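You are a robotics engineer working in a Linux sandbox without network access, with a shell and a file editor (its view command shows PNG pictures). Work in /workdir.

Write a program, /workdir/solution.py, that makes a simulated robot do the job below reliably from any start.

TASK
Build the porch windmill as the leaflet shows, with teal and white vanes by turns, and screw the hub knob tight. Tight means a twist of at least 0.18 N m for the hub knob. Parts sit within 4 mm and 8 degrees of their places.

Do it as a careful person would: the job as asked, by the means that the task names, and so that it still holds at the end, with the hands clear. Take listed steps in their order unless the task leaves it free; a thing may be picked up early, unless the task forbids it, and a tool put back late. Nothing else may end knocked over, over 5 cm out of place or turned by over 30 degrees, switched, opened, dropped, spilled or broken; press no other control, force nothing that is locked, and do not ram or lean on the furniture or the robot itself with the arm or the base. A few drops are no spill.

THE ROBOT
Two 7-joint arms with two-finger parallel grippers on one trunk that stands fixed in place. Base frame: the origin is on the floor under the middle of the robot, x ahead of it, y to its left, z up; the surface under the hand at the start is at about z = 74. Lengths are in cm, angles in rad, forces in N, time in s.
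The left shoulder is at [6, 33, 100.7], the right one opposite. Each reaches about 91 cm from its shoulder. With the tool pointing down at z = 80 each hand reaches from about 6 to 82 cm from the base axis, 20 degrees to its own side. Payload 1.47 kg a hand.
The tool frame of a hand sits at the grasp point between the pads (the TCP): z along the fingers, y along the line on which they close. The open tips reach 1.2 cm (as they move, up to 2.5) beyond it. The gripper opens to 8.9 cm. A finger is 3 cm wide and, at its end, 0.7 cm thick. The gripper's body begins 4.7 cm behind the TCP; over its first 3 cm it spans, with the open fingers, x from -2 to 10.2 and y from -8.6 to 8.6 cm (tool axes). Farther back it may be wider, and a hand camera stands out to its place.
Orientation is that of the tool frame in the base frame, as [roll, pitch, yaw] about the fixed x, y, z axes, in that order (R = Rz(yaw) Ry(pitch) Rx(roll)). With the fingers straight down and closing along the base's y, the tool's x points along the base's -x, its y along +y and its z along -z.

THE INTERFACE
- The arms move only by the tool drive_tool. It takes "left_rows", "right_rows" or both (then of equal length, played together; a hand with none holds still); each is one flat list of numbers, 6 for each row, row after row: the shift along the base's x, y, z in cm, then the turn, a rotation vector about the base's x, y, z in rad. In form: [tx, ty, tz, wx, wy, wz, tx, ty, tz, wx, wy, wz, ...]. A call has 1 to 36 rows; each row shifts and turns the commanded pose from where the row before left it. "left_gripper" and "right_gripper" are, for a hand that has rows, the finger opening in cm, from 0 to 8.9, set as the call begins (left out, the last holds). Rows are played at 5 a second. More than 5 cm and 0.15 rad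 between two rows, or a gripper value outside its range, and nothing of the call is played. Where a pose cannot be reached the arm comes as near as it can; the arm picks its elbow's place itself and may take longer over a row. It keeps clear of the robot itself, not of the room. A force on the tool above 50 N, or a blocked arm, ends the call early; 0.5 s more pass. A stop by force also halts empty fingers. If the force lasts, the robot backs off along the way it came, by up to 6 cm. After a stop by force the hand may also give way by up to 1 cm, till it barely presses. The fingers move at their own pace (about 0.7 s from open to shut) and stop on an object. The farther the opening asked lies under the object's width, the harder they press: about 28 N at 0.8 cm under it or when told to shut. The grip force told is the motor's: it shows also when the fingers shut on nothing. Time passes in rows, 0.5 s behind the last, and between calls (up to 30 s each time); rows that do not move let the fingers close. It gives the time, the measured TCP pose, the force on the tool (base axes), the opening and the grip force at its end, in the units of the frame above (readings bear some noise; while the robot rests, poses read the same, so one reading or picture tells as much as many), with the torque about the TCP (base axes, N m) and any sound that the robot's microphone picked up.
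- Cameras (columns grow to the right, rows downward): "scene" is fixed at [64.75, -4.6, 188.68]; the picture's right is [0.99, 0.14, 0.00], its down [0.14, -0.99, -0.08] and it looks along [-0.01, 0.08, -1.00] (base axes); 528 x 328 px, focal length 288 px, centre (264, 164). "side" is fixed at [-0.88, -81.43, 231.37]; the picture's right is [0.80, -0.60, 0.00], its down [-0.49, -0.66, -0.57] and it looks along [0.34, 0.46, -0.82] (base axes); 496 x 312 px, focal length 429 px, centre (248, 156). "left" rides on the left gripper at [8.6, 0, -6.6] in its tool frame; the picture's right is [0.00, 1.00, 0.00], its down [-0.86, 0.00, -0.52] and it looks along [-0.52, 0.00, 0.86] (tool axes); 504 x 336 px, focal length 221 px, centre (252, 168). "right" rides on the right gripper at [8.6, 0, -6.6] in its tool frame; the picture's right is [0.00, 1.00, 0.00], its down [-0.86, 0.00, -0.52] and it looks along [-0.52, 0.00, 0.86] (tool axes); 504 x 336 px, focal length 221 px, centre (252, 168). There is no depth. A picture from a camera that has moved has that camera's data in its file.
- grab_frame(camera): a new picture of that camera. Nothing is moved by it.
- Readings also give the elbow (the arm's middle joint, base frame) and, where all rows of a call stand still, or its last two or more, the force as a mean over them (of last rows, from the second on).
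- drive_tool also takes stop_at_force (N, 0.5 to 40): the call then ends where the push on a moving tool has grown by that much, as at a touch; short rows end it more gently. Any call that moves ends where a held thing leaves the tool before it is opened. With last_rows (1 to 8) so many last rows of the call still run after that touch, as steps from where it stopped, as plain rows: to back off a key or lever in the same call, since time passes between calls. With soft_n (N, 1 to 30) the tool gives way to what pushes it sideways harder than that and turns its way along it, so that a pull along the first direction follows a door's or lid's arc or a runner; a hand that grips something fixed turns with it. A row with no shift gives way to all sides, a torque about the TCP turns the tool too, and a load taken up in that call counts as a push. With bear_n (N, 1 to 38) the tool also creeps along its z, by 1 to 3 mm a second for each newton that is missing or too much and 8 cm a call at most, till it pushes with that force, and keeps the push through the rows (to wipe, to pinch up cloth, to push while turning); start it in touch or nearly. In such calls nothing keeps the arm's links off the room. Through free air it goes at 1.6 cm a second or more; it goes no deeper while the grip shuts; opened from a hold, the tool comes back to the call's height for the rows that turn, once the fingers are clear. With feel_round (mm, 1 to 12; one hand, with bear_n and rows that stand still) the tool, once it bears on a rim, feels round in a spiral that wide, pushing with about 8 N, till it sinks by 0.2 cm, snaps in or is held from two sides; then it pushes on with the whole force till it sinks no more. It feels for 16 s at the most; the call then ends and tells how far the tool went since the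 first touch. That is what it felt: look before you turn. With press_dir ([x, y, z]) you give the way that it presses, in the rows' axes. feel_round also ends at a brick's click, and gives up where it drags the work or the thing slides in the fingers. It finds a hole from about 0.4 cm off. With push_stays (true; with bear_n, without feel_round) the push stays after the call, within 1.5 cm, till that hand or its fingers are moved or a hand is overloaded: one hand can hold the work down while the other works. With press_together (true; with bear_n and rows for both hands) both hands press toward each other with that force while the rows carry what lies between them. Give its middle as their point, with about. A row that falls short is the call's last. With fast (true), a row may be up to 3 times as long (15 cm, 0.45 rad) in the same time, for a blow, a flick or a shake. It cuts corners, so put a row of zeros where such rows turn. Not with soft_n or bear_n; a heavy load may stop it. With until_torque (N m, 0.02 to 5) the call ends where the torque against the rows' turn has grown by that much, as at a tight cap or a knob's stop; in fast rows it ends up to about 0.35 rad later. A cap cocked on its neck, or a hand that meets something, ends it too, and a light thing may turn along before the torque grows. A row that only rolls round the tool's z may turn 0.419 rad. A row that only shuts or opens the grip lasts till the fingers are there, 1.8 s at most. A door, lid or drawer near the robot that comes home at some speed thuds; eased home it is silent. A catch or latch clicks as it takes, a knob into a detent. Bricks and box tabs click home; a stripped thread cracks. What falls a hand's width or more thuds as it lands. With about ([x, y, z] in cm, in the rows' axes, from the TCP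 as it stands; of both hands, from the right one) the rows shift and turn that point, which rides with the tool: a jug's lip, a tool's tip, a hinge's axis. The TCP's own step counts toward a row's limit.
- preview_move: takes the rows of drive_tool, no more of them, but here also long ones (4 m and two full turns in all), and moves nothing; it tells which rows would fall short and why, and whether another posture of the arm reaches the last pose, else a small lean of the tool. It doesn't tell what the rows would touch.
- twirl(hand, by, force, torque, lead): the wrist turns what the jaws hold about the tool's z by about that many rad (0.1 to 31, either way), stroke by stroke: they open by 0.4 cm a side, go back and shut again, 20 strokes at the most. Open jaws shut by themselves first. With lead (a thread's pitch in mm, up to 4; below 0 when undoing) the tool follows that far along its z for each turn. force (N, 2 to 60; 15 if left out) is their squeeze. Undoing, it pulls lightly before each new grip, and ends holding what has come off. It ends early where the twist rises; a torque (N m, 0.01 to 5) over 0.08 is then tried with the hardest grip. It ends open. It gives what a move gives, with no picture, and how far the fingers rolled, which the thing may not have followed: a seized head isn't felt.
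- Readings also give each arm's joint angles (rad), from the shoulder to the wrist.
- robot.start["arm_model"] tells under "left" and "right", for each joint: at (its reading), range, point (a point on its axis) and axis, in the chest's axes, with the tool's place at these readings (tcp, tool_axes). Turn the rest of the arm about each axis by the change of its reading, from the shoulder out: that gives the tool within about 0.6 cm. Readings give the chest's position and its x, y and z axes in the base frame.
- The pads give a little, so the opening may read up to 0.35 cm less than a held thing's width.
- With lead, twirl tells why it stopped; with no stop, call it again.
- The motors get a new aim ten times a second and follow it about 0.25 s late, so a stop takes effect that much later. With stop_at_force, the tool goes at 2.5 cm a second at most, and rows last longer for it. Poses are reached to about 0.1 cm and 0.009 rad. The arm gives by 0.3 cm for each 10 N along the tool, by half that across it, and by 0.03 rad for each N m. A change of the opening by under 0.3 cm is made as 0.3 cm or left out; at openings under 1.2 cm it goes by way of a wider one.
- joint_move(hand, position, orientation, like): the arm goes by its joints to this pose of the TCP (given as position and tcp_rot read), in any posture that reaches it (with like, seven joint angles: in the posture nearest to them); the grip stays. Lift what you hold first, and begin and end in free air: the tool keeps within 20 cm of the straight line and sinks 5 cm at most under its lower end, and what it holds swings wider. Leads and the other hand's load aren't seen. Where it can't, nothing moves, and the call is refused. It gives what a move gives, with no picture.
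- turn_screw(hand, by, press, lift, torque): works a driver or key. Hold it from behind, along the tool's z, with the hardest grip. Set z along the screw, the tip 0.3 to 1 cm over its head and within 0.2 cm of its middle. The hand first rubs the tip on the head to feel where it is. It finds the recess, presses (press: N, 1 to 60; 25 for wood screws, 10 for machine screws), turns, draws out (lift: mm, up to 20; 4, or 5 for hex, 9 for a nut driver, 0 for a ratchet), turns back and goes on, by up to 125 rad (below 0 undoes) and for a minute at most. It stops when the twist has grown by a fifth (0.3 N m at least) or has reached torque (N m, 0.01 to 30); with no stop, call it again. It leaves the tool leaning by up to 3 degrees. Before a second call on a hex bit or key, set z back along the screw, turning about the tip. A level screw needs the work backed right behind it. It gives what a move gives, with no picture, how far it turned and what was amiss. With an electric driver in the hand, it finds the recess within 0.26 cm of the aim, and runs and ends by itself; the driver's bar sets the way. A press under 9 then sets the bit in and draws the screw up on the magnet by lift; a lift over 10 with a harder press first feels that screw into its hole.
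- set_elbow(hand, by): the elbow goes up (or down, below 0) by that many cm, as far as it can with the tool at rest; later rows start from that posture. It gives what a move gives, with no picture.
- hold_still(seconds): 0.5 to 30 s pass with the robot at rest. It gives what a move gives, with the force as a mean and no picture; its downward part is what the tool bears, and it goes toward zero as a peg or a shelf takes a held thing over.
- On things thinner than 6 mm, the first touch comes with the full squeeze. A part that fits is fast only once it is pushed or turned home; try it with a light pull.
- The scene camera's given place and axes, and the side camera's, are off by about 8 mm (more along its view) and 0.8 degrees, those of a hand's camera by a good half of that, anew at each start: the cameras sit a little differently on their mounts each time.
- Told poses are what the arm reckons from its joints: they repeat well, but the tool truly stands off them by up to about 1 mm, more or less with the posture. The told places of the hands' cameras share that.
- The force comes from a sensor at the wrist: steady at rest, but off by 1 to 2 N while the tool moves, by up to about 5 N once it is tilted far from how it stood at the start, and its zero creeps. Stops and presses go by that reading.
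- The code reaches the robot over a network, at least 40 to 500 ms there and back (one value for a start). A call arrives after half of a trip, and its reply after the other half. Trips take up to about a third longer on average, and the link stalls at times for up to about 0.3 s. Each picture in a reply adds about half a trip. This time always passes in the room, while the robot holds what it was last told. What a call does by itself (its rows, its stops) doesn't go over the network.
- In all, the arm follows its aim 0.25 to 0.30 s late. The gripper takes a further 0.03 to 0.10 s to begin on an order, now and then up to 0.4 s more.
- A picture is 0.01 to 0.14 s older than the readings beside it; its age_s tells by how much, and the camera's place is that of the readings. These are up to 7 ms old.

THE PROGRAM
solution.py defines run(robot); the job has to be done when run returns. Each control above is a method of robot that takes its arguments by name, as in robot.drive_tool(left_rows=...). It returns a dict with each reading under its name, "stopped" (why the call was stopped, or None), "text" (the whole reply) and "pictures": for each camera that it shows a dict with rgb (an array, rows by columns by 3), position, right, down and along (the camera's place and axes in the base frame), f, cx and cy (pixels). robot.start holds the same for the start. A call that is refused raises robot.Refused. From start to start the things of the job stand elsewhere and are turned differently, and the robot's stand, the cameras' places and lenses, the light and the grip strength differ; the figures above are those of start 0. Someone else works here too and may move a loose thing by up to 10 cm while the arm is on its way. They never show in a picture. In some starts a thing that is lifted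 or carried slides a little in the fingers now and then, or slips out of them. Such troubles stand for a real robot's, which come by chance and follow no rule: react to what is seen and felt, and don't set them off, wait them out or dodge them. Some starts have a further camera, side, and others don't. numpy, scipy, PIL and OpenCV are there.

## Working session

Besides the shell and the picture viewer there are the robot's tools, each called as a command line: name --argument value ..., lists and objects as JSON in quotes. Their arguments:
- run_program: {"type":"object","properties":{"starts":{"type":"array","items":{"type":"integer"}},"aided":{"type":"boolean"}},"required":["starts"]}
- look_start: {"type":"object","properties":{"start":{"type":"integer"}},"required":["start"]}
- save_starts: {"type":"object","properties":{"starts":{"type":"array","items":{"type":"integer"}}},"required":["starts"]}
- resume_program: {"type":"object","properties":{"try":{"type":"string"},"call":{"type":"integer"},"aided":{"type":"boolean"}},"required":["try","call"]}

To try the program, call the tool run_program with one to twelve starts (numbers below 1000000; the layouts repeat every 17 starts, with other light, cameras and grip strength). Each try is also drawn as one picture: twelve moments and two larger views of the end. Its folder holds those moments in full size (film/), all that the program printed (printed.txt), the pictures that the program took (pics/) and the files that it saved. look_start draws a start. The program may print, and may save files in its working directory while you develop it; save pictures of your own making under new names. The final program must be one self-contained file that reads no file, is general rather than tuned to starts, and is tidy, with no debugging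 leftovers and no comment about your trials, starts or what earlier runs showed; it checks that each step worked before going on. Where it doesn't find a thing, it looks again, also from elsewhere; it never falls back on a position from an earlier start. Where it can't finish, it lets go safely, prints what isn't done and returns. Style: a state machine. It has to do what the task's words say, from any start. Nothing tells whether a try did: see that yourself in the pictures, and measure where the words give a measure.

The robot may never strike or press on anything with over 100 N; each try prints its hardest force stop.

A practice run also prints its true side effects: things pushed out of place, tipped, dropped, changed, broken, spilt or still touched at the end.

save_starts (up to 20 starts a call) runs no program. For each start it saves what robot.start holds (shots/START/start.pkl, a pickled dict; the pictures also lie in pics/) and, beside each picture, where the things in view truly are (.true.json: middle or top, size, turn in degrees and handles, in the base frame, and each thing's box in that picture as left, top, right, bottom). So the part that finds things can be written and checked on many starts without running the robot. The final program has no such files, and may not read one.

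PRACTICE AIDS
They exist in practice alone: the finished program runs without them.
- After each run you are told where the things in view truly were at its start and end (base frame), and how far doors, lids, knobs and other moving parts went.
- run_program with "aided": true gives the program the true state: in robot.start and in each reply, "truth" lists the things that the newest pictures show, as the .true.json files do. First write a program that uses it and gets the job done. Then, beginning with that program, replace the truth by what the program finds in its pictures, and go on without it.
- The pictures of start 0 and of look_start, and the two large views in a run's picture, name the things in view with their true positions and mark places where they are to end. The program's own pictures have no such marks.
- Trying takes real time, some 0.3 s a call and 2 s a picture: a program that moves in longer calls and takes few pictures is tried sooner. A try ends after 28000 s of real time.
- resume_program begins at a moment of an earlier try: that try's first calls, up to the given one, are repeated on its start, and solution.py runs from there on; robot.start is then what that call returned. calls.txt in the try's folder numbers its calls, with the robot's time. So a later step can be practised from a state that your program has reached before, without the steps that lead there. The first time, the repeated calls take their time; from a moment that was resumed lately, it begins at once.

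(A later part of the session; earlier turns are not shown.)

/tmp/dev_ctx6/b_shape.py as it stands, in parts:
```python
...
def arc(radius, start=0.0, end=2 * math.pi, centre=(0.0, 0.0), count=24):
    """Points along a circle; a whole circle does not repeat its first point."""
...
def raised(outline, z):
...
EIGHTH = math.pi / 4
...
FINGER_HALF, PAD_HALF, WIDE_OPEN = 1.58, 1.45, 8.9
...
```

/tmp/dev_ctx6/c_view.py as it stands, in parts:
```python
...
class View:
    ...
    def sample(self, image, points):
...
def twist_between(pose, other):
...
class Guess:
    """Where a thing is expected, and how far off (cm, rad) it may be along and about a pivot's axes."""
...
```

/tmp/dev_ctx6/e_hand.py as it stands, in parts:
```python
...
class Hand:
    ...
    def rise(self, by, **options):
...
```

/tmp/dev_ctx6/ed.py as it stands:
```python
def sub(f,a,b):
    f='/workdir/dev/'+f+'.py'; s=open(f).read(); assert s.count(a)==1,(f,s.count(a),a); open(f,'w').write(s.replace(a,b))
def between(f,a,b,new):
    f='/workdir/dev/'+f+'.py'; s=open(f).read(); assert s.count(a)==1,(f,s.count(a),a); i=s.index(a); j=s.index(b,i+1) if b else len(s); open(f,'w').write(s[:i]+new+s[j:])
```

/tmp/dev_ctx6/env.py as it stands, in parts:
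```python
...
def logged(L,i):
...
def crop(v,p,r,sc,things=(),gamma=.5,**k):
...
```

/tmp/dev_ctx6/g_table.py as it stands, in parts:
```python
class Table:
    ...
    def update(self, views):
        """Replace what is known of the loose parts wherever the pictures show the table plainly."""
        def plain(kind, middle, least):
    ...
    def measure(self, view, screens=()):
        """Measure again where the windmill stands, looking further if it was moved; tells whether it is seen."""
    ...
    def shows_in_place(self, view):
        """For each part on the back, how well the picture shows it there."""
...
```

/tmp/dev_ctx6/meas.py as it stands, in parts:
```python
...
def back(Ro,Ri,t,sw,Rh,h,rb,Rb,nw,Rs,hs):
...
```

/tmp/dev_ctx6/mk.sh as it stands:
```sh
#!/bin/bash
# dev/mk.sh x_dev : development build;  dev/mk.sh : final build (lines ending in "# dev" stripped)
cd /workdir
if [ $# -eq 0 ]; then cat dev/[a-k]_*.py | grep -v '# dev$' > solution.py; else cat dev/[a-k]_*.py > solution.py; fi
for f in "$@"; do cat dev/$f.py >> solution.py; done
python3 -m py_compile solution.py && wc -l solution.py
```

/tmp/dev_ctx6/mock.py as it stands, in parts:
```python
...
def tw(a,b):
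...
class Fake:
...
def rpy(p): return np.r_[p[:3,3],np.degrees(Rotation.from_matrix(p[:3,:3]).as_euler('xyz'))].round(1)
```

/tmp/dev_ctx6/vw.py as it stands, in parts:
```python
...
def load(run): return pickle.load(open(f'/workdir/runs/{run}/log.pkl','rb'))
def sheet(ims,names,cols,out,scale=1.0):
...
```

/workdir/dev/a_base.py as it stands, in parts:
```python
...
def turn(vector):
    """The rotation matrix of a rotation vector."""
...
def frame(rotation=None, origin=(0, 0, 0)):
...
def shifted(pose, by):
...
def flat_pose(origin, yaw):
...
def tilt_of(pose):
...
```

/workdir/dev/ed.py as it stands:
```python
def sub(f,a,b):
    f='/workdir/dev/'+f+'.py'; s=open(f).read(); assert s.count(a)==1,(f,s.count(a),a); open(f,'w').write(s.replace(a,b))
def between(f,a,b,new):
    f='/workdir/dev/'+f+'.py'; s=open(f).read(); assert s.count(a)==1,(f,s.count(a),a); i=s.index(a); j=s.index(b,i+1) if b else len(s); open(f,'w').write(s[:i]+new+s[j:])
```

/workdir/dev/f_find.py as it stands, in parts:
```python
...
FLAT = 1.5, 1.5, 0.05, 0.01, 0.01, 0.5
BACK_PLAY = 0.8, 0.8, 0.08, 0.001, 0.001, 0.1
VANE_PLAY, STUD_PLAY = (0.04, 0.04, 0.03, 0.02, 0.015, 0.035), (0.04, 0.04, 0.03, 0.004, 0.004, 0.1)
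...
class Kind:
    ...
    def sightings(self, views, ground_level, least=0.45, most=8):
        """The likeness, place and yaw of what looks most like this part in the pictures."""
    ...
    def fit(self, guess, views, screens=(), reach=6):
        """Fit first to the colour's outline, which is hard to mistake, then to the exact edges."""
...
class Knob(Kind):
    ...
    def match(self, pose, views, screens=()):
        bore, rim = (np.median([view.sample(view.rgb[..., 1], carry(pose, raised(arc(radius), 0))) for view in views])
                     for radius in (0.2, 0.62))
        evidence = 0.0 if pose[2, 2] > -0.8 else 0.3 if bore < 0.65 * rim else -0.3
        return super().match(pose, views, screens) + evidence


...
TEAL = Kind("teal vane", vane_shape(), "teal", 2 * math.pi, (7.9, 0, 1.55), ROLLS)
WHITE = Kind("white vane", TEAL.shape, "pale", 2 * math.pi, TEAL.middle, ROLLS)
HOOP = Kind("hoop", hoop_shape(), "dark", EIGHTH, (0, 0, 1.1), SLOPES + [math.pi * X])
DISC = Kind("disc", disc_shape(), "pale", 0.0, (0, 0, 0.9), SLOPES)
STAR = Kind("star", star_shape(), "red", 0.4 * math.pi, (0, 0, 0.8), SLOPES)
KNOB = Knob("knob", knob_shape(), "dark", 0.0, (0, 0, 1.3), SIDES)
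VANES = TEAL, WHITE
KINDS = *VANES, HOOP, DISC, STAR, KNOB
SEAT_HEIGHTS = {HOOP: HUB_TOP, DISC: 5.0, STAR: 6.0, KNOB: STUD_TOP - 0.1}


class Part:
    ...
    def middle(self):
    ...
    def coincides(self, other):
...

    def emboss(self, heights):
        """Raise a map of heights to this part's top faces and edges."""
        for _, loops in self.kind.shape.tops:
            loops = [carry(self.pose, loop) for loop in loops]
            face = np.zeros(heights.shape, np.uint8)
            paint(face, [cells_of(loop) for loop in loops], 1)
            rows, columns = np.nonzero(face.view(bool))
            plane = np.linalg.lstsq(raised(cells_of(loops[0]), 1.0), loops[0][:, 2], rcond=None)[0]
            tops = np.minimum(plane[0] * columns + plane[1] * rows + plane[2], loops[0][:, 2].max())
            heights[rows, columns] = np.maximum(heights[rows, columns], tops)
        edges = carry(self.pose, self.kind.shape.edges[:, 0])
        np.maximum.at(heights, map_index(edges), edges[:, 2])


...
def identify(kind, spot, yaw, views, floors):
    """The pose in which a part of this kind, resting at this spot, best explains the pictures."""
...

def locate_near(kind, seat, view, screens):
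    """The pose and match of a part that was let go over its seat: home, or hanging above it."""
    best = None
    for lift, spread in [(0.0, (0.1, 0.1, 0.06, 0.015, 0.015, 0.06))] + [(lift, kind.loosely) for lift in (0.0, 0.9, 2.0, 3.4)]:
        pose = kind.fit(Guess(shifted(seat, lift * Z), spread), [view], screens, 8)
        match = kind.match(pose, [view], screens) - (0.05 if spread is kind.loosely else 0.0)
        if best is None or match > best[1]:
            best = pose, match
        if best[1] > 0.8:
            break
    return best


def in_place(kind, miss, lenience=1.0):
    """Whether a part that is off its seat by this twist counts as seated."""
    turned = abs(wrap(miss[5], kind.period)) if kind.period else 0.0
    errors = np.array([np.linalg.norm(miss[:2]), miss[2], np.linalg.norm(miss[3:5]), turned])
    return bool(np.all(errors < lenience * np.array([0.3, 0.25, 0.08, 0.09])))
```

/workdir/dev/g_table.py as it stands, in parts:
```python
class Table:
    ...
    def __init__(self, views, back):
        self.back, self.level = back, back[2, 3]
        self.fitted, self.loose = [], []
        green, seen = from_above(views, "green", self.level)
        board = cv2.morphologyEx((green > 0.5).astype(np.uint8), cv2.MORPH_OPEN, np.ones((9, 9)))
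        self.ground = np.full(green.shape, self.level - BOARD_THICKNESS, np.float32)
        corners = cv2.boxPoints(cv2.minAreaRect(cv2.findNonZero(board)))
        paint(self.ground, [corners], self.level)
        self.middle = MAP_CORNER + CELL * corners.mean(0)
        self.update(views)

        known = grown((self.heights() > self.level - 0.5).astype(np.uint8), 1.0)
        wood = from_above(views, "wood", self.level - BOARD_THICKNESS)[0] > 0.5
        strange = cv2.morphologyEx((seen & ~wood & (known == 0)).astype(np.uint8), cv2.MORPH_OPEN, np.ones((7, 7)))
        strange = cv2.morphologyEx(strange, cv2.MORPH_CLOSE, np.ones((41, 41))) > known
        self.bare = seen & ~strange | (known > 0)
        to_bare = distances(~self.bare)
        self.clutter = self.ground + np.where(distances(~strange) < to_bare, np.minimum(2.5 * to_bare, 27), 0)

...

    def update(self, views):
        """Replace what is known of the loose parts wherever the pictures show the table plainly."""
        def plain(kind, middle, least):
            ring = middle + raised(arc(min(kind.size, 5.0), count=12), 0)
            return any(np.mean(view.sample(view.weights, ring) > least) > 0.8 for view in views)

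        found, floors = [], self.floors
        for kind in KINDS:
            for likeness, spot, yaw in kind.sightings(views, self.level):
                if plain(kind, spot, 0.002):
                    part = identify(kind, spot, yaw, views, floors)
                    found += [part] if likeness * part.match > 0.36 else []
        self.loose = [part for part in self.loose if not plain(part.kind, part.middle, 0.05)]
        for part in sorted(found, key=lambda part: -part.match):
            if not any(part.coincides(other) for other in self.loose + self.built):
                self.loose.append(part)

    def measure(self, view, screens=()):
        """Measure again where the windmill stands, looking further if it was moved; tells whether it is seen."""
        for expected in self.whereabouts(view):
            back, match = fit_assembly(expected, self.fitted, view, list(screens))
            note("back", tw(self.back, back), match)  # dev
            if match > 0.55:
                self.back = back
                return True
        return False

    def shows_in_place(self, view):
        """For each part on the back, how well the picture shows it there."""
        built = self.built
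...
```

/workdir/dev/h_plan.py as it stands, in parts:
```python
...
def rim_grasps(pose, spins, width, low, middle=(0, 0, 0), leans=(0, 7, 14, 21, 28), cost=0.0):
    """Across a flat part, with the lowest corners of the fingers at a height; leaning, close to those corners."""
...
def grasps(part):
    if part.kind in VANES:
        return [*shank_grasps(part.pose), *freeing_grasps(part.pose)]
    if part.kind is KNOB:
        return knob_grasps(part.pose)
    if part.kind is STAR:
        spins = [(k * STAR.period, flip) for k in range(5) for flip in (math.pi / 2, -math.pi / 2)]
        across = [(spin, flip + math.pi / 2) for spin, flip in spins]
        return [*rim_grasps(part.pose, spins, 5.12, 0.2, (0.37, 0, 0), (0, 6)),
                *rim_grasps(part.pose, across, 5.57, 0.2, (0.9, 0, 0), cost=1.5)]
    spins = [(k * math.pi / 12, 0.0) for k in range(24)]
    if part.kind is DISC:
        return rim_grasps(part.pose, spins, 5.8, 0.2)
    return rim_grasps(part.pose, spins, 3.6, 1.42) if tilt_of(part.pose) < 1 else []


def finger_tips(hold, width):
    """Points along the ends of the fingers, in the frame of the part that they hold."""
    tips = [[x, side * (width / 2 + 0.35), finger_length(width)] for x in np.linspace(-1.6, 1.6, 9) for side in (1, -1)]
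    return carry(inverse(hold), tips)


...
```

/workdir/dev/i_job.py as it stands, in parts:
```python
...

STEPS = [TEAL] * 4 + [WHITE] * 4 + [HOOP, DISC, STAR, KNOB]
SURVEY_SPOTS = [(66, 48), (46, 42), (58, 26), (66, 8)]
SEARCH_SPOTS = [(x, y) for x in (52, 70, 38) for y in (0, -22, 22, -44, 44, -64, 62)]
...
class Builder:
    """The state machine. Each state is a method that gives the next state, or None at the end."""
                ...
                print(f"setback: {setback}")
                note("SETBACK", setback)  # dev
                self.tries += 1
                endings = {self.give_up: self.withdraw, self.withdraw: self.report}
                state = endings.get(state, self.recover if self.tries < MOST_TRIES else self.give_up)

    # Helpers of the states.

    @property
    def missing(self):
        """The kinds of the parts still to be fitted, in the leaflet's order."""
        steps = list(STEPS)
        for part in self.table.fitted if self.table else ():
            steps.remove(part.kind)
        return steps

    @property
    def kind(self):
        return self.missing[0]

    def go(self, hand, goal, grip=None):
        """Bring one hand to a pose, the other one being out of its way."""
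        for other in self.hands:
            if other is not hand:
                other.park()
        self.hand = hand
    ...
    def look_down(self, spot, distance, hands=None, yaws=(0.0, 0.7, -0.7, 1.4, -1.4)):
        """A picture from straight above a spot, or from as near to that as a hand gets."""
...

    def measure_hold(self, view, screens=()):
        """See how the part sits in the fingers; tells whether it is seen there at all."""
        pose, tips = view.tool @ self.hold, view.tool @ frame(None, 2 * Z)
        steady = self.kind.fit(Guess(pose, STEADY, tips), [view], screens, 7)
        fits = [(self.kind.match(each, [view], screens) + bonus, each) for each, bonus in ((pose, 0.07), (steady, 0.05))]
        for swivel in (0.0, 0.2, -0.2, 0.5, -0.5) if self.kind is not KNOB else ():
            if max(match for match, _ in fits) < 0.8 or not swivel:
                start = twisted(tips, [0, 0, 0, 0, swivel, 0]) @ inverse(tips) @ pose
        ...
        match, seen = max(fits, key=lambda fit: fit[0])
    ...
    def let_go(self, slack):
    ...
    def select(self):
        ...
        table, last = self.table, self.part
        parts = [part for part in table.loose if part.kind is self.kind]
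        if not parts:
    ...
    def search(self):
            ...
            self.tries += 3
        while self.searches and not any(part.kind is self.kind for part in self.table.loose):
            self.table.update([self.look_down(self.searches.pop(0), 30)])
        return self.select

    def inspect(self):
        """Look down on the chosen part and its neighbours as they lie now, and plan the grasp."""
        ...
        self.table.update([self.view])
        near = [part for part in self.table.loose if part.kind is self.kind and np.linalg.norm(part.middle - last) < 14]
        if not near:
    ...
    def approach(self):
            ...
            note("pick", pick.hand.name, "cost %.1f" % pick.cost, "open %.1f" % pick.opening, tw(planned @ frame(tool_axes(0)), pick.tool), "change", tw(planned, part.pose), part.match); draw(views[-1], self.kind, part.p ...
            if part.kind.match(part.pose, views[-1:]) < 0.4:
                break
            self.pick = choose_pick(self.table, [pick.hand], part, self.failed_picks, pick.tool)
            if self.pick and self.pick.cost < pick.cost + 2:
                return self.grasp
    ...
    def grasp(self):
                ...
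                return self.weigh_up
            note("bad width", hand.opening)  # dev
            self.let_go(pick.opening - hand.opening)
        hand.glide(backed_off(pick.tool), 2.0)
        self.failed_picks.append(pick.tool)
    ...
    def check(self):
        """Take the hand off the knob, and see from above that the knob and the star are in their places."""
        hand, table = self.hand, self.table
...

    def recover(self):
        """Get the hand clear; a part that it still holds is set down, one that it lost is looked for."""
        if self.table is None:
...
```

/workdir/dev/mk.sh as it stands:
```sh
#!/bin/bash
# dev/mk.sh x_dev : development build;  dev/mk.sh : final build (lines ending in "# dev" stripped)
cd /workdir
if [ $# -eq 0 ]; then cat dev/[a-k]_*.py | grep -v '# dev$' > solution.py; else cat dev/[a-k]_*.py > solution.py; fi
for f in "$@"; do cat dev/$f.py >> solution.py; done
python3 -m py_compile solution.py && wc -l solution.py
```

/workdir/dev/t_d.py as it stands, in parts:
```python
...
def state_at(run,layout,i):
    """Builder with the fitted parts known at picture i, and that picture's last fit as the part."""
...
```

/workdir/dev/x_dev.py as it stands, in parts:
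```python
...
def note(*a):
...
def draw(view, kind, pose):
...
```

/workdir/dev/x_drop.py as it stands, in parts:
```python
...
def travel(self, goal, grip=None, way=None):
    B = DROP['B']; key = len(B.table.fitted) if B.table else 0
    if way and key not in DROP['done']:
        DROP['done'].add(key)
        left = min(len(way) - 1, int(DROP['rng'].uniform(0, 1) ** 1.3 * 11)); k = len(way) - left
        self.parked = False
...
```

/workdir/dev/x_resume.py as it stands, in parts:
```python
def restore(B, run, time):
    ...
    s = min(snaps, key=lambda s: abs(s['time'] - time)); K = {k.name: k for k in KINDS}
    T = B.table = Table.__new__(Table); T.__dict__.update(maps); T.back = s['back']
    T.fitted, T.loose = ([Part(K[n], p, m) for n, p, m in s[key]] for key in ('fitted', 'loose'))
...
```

View /workdir/tmp/a.png

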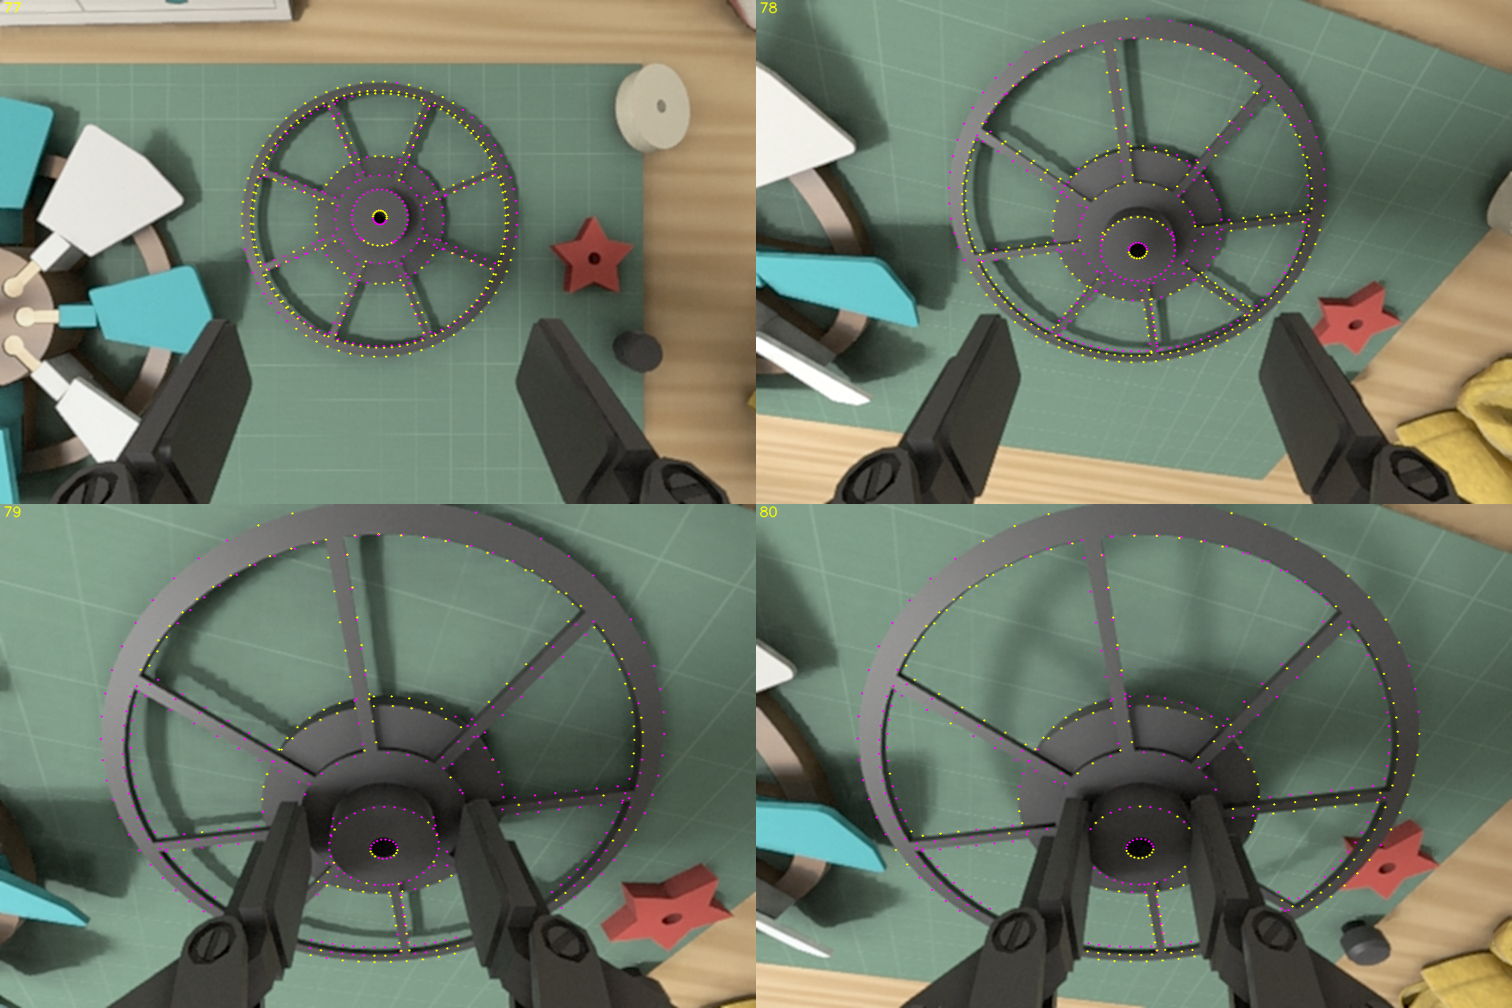

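```bash
cd /workdir
python3 - <<'EOF'
exec(open('/workdir/dev/ed.py').read())
between('h_plan', "    spins = [(k * math.pi / 12, 0.0) for k in range(24)]", "\n\ndef finger_tips", '''    if part.kind is DISC:
        return rim_grasps(part.pose, [(k * math.pi / 12, 0.0) for k in range(24)], 5.8, 0.2)
    flats = [((k + 0.5) * EIGHTH, 0.0) for k in range(8)]
    return rim_grasps(part.pose, flats, 3.33, 1.42) if tilt_of(part.pose) < 1 else []
''')
sub('f_find', '''        evidence = 0.0 if pose[2, 2] > -0.8 else 0.3 if bore < 0.65 * rim else -0.3
        return super().match(pose, views, screens) + evidence
''', '''        evidence = 1.0 if pose[2, 2] > -0.8 else 1.45 if bore < 0.65 * rim else 0.5
        return evidence * super().match(pose, views, screens)
''')
between('f_find', 'def locate_near(', '\n\ndef in_place', '''def locate_near(kind, seat, view, screens):
    """The pose and match of a part that was let go over its seat: home, hanging above it, or turned."""
    guesses = [Guess(seat, SEATED)] + [Guess(shifted(seat, lift * Z), kind.loosely) for lift in (0.0, 0.9, 2.0, 3.4)]
    for part in (0.15, -0.15, 0.3, -0.3, 0.45, -0.45) if kind in (HOOP, STAR) else ():
        guesses.append(Guess(seat @ frame(turn(part * kind.period * Z)), SEATED))
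    best = None
    for guess in guesses:
        pose = kind.fit(guess, [view], screens, 8)
        match = kind.match(pose, [view], screens) - (0.0 if best is None else 0.04)
        if best is None or match > best[1]:
            best = pose, match
        if best[1] > 0.8:
            break
    return best
''')
sub('f_find', 'BACK_PLAY = 0.8,', 'SEATED = 0.1, 0.1, 0.06, 0.015, 0.015, 0.06\nBACK_PLAY = 0.8,')
sub('f_find', 'KINDS = *VANES, HOOP, DISC, STAR, KNOB\n', 'KINDS = *VANES, HOOP, DISC, STAR, KNOB\nSTEPS = [TEAL] * 4 + [WHITE] * 4 + [HOOP, DISC, STAR, KNOB]\n')
sub('i_job', 'STEPS = [TEAL] * 4 + [WHITE] * 4 + [HOOP, DISC, STAR, KNOB]\n', '')
between('i_job', '''        """The kinds of the parts still to be fitted''', '\n    @property\n    def kind', '''        return self.table.missing if self.table else STEPS
''')
sub('g_table', '''    @property
    def screens(self):''', '''    @property
    def missing(self):
        """The kinds of the parts still to be fitted, in the leaflet's order."""
        steps = list(STEPS)
        for part in self.fitted:
            steps.remove(part.kind)
        return steps

    @property
    def screens(self):''')
between('g_table', '        found, floors = [], self.floors', '\n    def measure', '''        found, floors, missing = [], self.floors, self.missing
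        for kind in dict.fromkeys(missing):
            for likeness, spot, yaw in kind.sightings(views, self.level):
                if plain(kind, spot, 0.002):
                    part = identify(kind, spot, yaw, views, floors)
                    found += [part] if likeness * part.match > 0.36 else []
        self.loose = [part for part in self.loose if not plain(part.kind, part.middle, 0.05)]
        for part in sorted(found, key=lambda part: -part.match):
            if not any(part.coincides(other) for other in self.loose + self.built):
                self.loose.append(part)
        for part in sorted(self.loose, key=lambda part: part.match):
            if part.match < 0.7 and len(self.lying(part.kind)) > missing.count(part.kind):
                self.loose.remove(part)

    def lying(self, kind):
        return [part for part in self.loose if part.kind is kind]
''')
sub('i_job', "parts = [part for part in table.loose if part.kind is self.kind]", "parts = table.lying(self.kind)")
sub('i_job', "not any(part.kind is self.kind for part in self.table.loose):", "not self.table.lying(self.kind):")
sub('i_job', "near = [part for part in self.table.loose if part.kind is self.kind and np.linalg.norm(part.middle - last) < 14]", "near = [part for part in self.table.lying(self.kind) if np.linalg.norm(part.middle - last) < 14]")
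EOF
cat > tmp/q.py <<'EOF'
exec(open('/workdir/dev/mock.py').read())
exec(open('/workdir/dev/x_resume.py').read())
B=Builder(Fake(pickle.load(open('/workdir/shots/14/start.pkl','rb'))))
import re
for run in sorted(glob.glob('/workdir/runs/027_*')):
    run=run.split('/')[-1]; L=load(run); s=restore(B,run,1e9); T=B.table
    txt=open(f'/workdir/runs/{run}/out.txt').read()
    i=[i for i,e in enumerate(L) if e.get('fits') and e['fits'][-1][0]=='hoop'][-1]; v=logged(L,i)
    hoop=T.fitted[8]; keepf=T.fitted; T.fitted=keepf[:8]; T.measure(v,[(HOOP.shape,T.back@hoop.pose)])
    p,m=locate_near(HOOP,T.back@hoop.pose,v,T.screens); print(run,'hoop',tw(T.back@hoop.pose,p).round(2),round(m,2))
    T.fitted=keepf+[Part(KNOB, flat_pose((SEAT_HEIGHTS[STAR] + 0.9) * Z, 0.0))]; v=logged(L,len(L)-1); ok=T.measure(v); print('    ',ok,np.round(T.shows_in_place(v),2))
EOF
python3 tmp/q.py; python3 dev/t_b.py | grep -- '->'
```

```text
027_start66 hoop [ 0.02  0.01  0.05  0.21  0.13 -0.03] 0.55
     True [0.8  0.77 0.84 0.75 0.78 0.88 0.81 0.8  0.49 0.93 0.92 0.58]
027_start67 hoop [ 0.01 -0.04  0.06  0.16 -0.   -1.03] 0.61
     True [0.88 0.79 0.83 0.83 0.75 0.88 0.76 0.82 0.61 0.94 0.96 0.68]
027_start72 hoop [-0.   -0.07  0.06  0.13 -0.02 -0.43] 0.54
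     True [0.84 0.81 0.78 0.86 0.82 0.75 0.77 0.86 0.56 0.96 0.96 0.62]
027_start76 hoop [0.05 0.05 0.04 0.21 0.01 0.25] 0.63
     True [0.82 0.72 0.82 0.77 0.8  0.75 0.86 0.79 0.59 0.95 0.97 0.62]
027_start77 hoop [ 0.06 -0.07  0.04  0.03  0.18 -8.62] 0.56
     True [0.73 0.63 0.8  0.73 0.71 0.74 0.75 0.74 0.44 0.94 0.97 0.62]
027_start78 hoop [ 0.02  0.06  0.06  0.13 -0.06  0.06] 0.62
     True [0.84 0.69 0.83 0.84 0.75 0.77 0.88 0.72 0.61 0.91 0.98 0.66]
027_start80 hoop [ 0.05 -0.    0.06  0.13  0.02  0.12] 0.61
     True [0.8  0.74 0.83 0.74 0.74 0.84 0.75 0.85 0.58 0.96 0.99 0.61]
027_start82 hoop [ 0.01 -0.02  0.05 -0.05 -0.02 -1.34] 0.64
     True [0.79 0.76 0.81 0.76 0.83 0.75 0.92 0.77 0.61 0.96 0.95 0.68]
  -> [  58.8   -1.4   77.  -180.    -0.1    6.4] 0.6069183066487313
  -> [ 58.8  -1.3  77.  179.6  -0.2  -6.6] 0.9571035340428352
  -> [  58.8   -1.3   77.  -180.     0.2    4.5] 0.7676737405359745
  -> [  58.8   -1.3   77.  -180.     0.1    1. ] 0.7519370742142201
  -> [ 58.8  -1.3  77.  179.9   0.2   0.5] 0.7155754022300244
```

```bash
cd /workdir && python3 - <<'EOF'
exec(open('/workdir/dev/ed.py').read())
sub('f_find', '''    guesses = [Guess(seat, SEATED)] + [Guess(shifted(seat, lift * Z), kind.loosely) for lift in (0.0, 0.9, 2.0, 3.4)]
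''', '''    guesses = [Guess(seat, SEATED)]
    for lift in (0.0, 0.9, 2.0, 3.4) if kind is not KNOB else ():
        guesses.append(Guess(shifted(seat, lift * Z), kind.loosely))
''')
between('i_job', '''        """Take the hand off the knob, and see''', '\n    def recover', '''        """Take the hand off the knob, and see from above that every part is in its place."""
        hand, table = self.hand, self.table
        self.let_go(0.5)
        hand.rise(5.0, step=1.5, grip=WIDE_OPEN)
        table.fitted.append(Part(KNOB, flat_pose((SEAT_HEIGHTS[STAR] + 0.9) * Z, 0.0)))
        view = self.look_down(table.back[:3, 3] + 2 * X, 27, [hand])
        table.measure(view)
        built = table.built
        for part in built[1:]:
            pose, match = locate_near(part.kind, part.pose, view, [other.screen for other in built if other is not part])
            note("check", part.kind.name, tw(part.pose, pose), match); draw(view, part.kind, pose)  # dev
            if match < 0.35 or not in_place(part.kind, twist_between(part.pose, pose), 1.5):
                self.doubts.append(f"a {part.kind.name} is not seen in its place")
        return self.withdraw
''')
EOF
awk '/FORCED DROP hoop/{on=1} on&&/^==/{print; n++} n>4{exit}' runs/026_start63/out.txt
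cat > tmp/q.py <<'EOF'
sys_argv=None
exec(open('/workdir/dev/t_d.py').read())
L=load('026_start63'); idx=[i for i,e in enumerate(L) if 1146<e['read']['time_s']<1175]; print(idx)
B=state_at('026_start63',12,idx[1]); T=B.table; print(len(T.fitted),T.back[:3,3]); ims=[]
for i in idx[:3]:
    v=logged(L,i); best=None
    for lift in (0,2.5,5):
        for s,spot,yaw in HOOP.sightings([v],T.level+lift,0.1,2):
            p=identify(HOOP,spot,yaw,[v],T.floors); print(i,lift,round(s,2),spot.round(1),rpy(p.pose),round(p.match,2))
            if best is None or p.match>best.match: best=p
    ims.append(crop(v,best.middle,130,2,[best.screen],gamma=.8))
sheet(ims,['']*3,3,'/workdir/tmp/a.png',1.0)
EOF
python3 tmp/q.py
```

```text
== recover 1146.7
== review 1151.6
== select 1163.1
== search 1163.1
== select 1306.7
[175, 176, 177]
8 [62.28   1.205 74.947]
175 0 0.43 [64.8 -8.2 76. ] [64.4 -7.3 79.3 11.8 13.4 -2.1] 0.73
175 0 0.26 [62.2 -6.5 76. ] [ 62.8  -6.8  77.5 -27.   -7.6  28.3] 0.24
175 2.5 0.54 [64.2 -7.2 78.5] [64.4 -7.3 79.3 11.9 13.5 -2. ] 0.73
175 2.5 0.24 [66.2 -9.5 78.5] [65.5 -9.1 77.5 27.3 12.  18.7] 0.25
175 5 0.46 [64.8 -7.5 81. ] [64.4 -7.3 79.3 11.8 13.5 -2.1] 0.73
175 5 0.25 [61.8 -7.  81. ] [ 62.   -7.3  78.6   3.7 -18.3  16.6] 0.17
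176 0 0.48 [65.5 -7.8 76. ] [64.5 -7.4 79.2 17.2  1.6 41.4] 0.57
176 0 0.38 [63.  -9.5 76. ] [63.8 -8.6 76.4  4.8  4.3  4.5] 0.19
176 2.5 0.47 [64.5 -8.  78.5] [64.5 -7.3 79.2 11.4 13.2 -2.4] 0.58
176 2.5 0.25 [61.5 -7.2 78.5] [ 61.7  -7.1  78.1   0.8 -10.8   4.5] 0.12
176 5 0.4 [65.  -7.5 81. ] [64.5 -7.4 79.2 11.4 13.2 -2.4] 0.58
176 5 0.36 [62.8 -5.5 81. ] [62.6 -6.2 78.4 -7.6  0.5 15.5] 0.12
177 0 0.46 [65.8 -8.  76. ] [64.4 -7.4 79.2 17.4  1.6 41.8] 0.56
177 0 0.28 [63.  -9.2 76. ] [63.2 -9.2 74.9 -0.3 -0.4 14.7] 0.15
177 2.5 0.43 [64.5 -8.2 78.5] [64.4 -7.4 79.2 11.3 13.3 -2.1] 0.56
177 2.5 0.22 [66.2 -5.8 78.5] [66.8 -6.8 75.3  2.5 11.8 24.4] 0.15
177 5 0.39 [64.8 -7.8 81. ] [64.4 -7.4 79.2 11.4 13.3 -2.2] 0.57
177 5 0.37 [62.8 -5.5 81. ] [63.1 -6.7 78.2 -0.8 -0.2 18.1] 0.13
```

View /workdir/tmp/a.png

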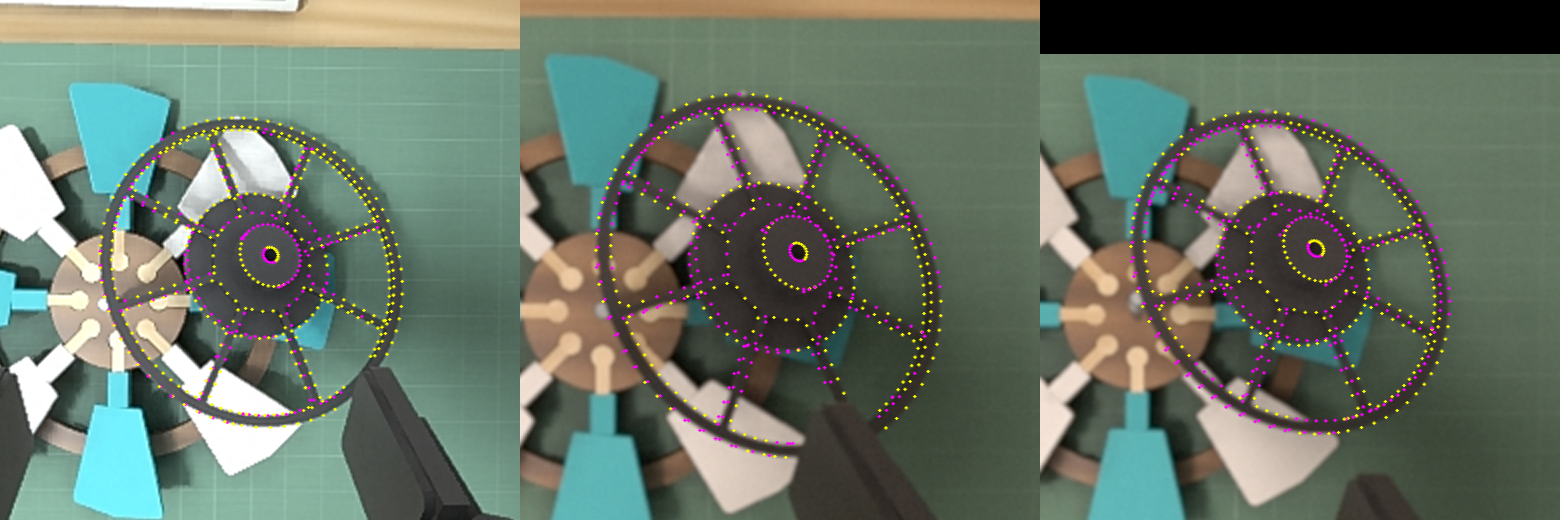

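```bash
cd /workdir && python3 - <<'EOF'
exec(open('/workdir/dev/ed.py').read())
between('g_table', '    def update(self, views):', '    def lying(self, kind):', '''    def update(self, views):
        """Replace what is known of the loose parts wherever the pictures show the table plainly."""
        def plain(kind, middle, least):
            ring = middle + raised(arc(min(kind.size, 5.0), count=12), 0)
            return any(np.mean(view.sample(view.weights, ring) > least) > 0.8 for view in views)

        def candidates(kind, lift, least, most):
            return [(likeness, identify(kind, spot, yaw, views, floors))
                    for likeness, spot, yaw in kind.sightings(views, self.level + lift, least, most)
                    if plain(kind, spot, 0.002) and not any(map(Part(kind, frame(None, spot - kind.middle)).repeats, self.built))]

        floors, missing = self.floors, collections.Counter(self.missing)
        found = [part for kind in missing for likeness, part in candidates(kind, 0.0, 0.45, 8) if likeness * part.match > 0.36]
        self.loose = [part for part in self.loose if not plain(part.kind, part.middle, 0.05)]
        for part in sorted(found, key=lambda part: -part.match):
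            if not any(part.coincides(other) for other in self.loose + self.built):
                self.loose.append(part)
        for part in sorted(self.loose, key=lambda part: part.match):
            if part.match < 0.7 and len(self.lying(part.kind)) > missing[part.kind]:
                self.loose.remove(part)

        # A part that is not accounted for may have fallen on the windmill, where its outline is less clear.
        for kind in missing:
            if len(self.lying(kind)) < missing[kind]:
                faint = [part for lift in (0.0, 3.0) for _, part in candidates(kind, lift, 0.2, 5)
                         if part.match > 0.5 and not any(map(part.repeats, self.loose + self.built + self.mirages))]
                self.loose += sorted(faint, key=lambda part: -part.match)[:1]

''')
sub('g_table', 'self.fitted, self.loose = [], []', 'self.fitted, self.loose, self.mirages = [], [], []')
sub('f_find', '''    def emboss(self''', '''    def repeats(self, other):
        return self.kind is other.kind and self.coincides(other)

    def emboss(self''')
sub('x_resume', "T.back = s['back']", "T.back = s['back']; T.mirages = []")
EOF
grep -n "stuck" dev/i_job.py
```

```text
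20:        self.tries, self.misses, self.stuck = 0, 0, False
145:            margin = 2.0 if self.stuck and self.part.lowest < table.level + 0.4 else -SWEEP
148:        self.way, self.stuck = table.way_to_room(self.hands, margin), False
224:        self.tries, self.stuck = self.tries + 1, True
253:        self.tries, self.stuck = self.tries + 1, True
```

```bash
cd /workdir && python3 - <<'EOF'
exec(open('/workdir/dev/ed.py').read())
between('g_table', '        def candidates(kind, lift, least, most):', '        floors, missing =', '''        def candidates(kind, lift, least, most):
            for likeness, spot, yaw in kind.sightings(views, self.level + lift, least, most):
                glimpse = Part(kind, frame(None, spot - kind.middle))
                if plain(kind, spot, 0.002) and not any(map(glimpse.repeats, self.built)):
                    part = identify(kind, spot, yaw, views, floors)
                    if part.match > 0.7 or not any(map(part.repeats, self.mirages)):
                        yield likeness, part

''')
sub('g_table', 'self.loose + self.built + self.mirages))]', 'self.loose + self.built))]')
sub('i_job', '''            if part.kind.match(part.pose, views[-1:]) < 0.4:
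                break
''', '''            if part.kind.match(part.pose, views[-1:]) < 0.4:
                self.table.mirages.append(part)
                break
''')
sub('i_job', '''            note("bad width", hand.opening)  # dev
''', '''            note("bad width", hand.opening)  # dev
            self.table.mirages += [part] if hand.opening < 0.3 else []
''')
sub('i_job', '''            self.table.update([self.look_down(self.searches.pop(0), 30)])
''', '''            self.table.update([self.look_down(self.searches.pop(0), 30)])
        if not self.searches:
            self.table.mirages = []
''')
sub('x_drop', "    if way and key not in DROP['done']:\n        DROP['done'].add(key)\n", "    fresh = way and key not in DROP['done']\n    if fresh: DROP['done'].add(key)\n    if fresh and (key >= 8 or DROP['rng'].uniform() < 0.3):\n")
EOF
cat > tmp/q.py <<'EOF'
exec(open('/workdir/dev/t_d.py').read())
B=state_at('026_start63',12,176); T=B.table; print([(p.kind.name,p.middle.round(1),round(p.match,2)) for p in T.loose])
exec(open('/workdir/dev/x_resume.py').read())
# phantom test: forget the parts that are left and look at the windmill in the last pictures
import re
for run in sorted(glob.glob('/workdir/runs/027_*')):
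    run=run.split('/')[-1]; L=load(run); txt=open(f'/workdir/runs/{run}/out.txt').read(); out=[]
    for t in [float(x) for x in re.findall(r'^== review (\S+)',txt,re.M)][-3:]:
        s=restore(B,run,t+3); T=B.table; i=min(i for i,e in enumerate(L) if e['read']['time_s']>t); real=T.loose; T.loose=[]; t0=time.time()
        T.update([logged(L,i)]); out+=['%.1fs'%(time.time()-t0)]+[(p.kind.name,p.middle.round(0).tolist(),round(float(p.match),2)) for p in T.loose if not any(p.repeats(q) for q in real)]
    print(run,out)
EOF
python3 tmp/q.py; dev/mk.sh x_dev x_drop
```

```text
[('hoop', array([64.7, -7.6, 80.2]), np.float64(0.58))]
027_start66 ['7.7s']
027_start67 ['6.8s']
027_start72 ['7.1s', '7.6s', '8.3s']
027_start76 ['7.6s', '11.0s']
027_start77 ['8.1s', '9.3s']
027_start78 ['9.2s', '6.0s', '10.3s']
027_start80 ['9.2s', '8.4s']
027_start82 ['6.5s', '5.3s', '9.8s']
2078 solution.py
```

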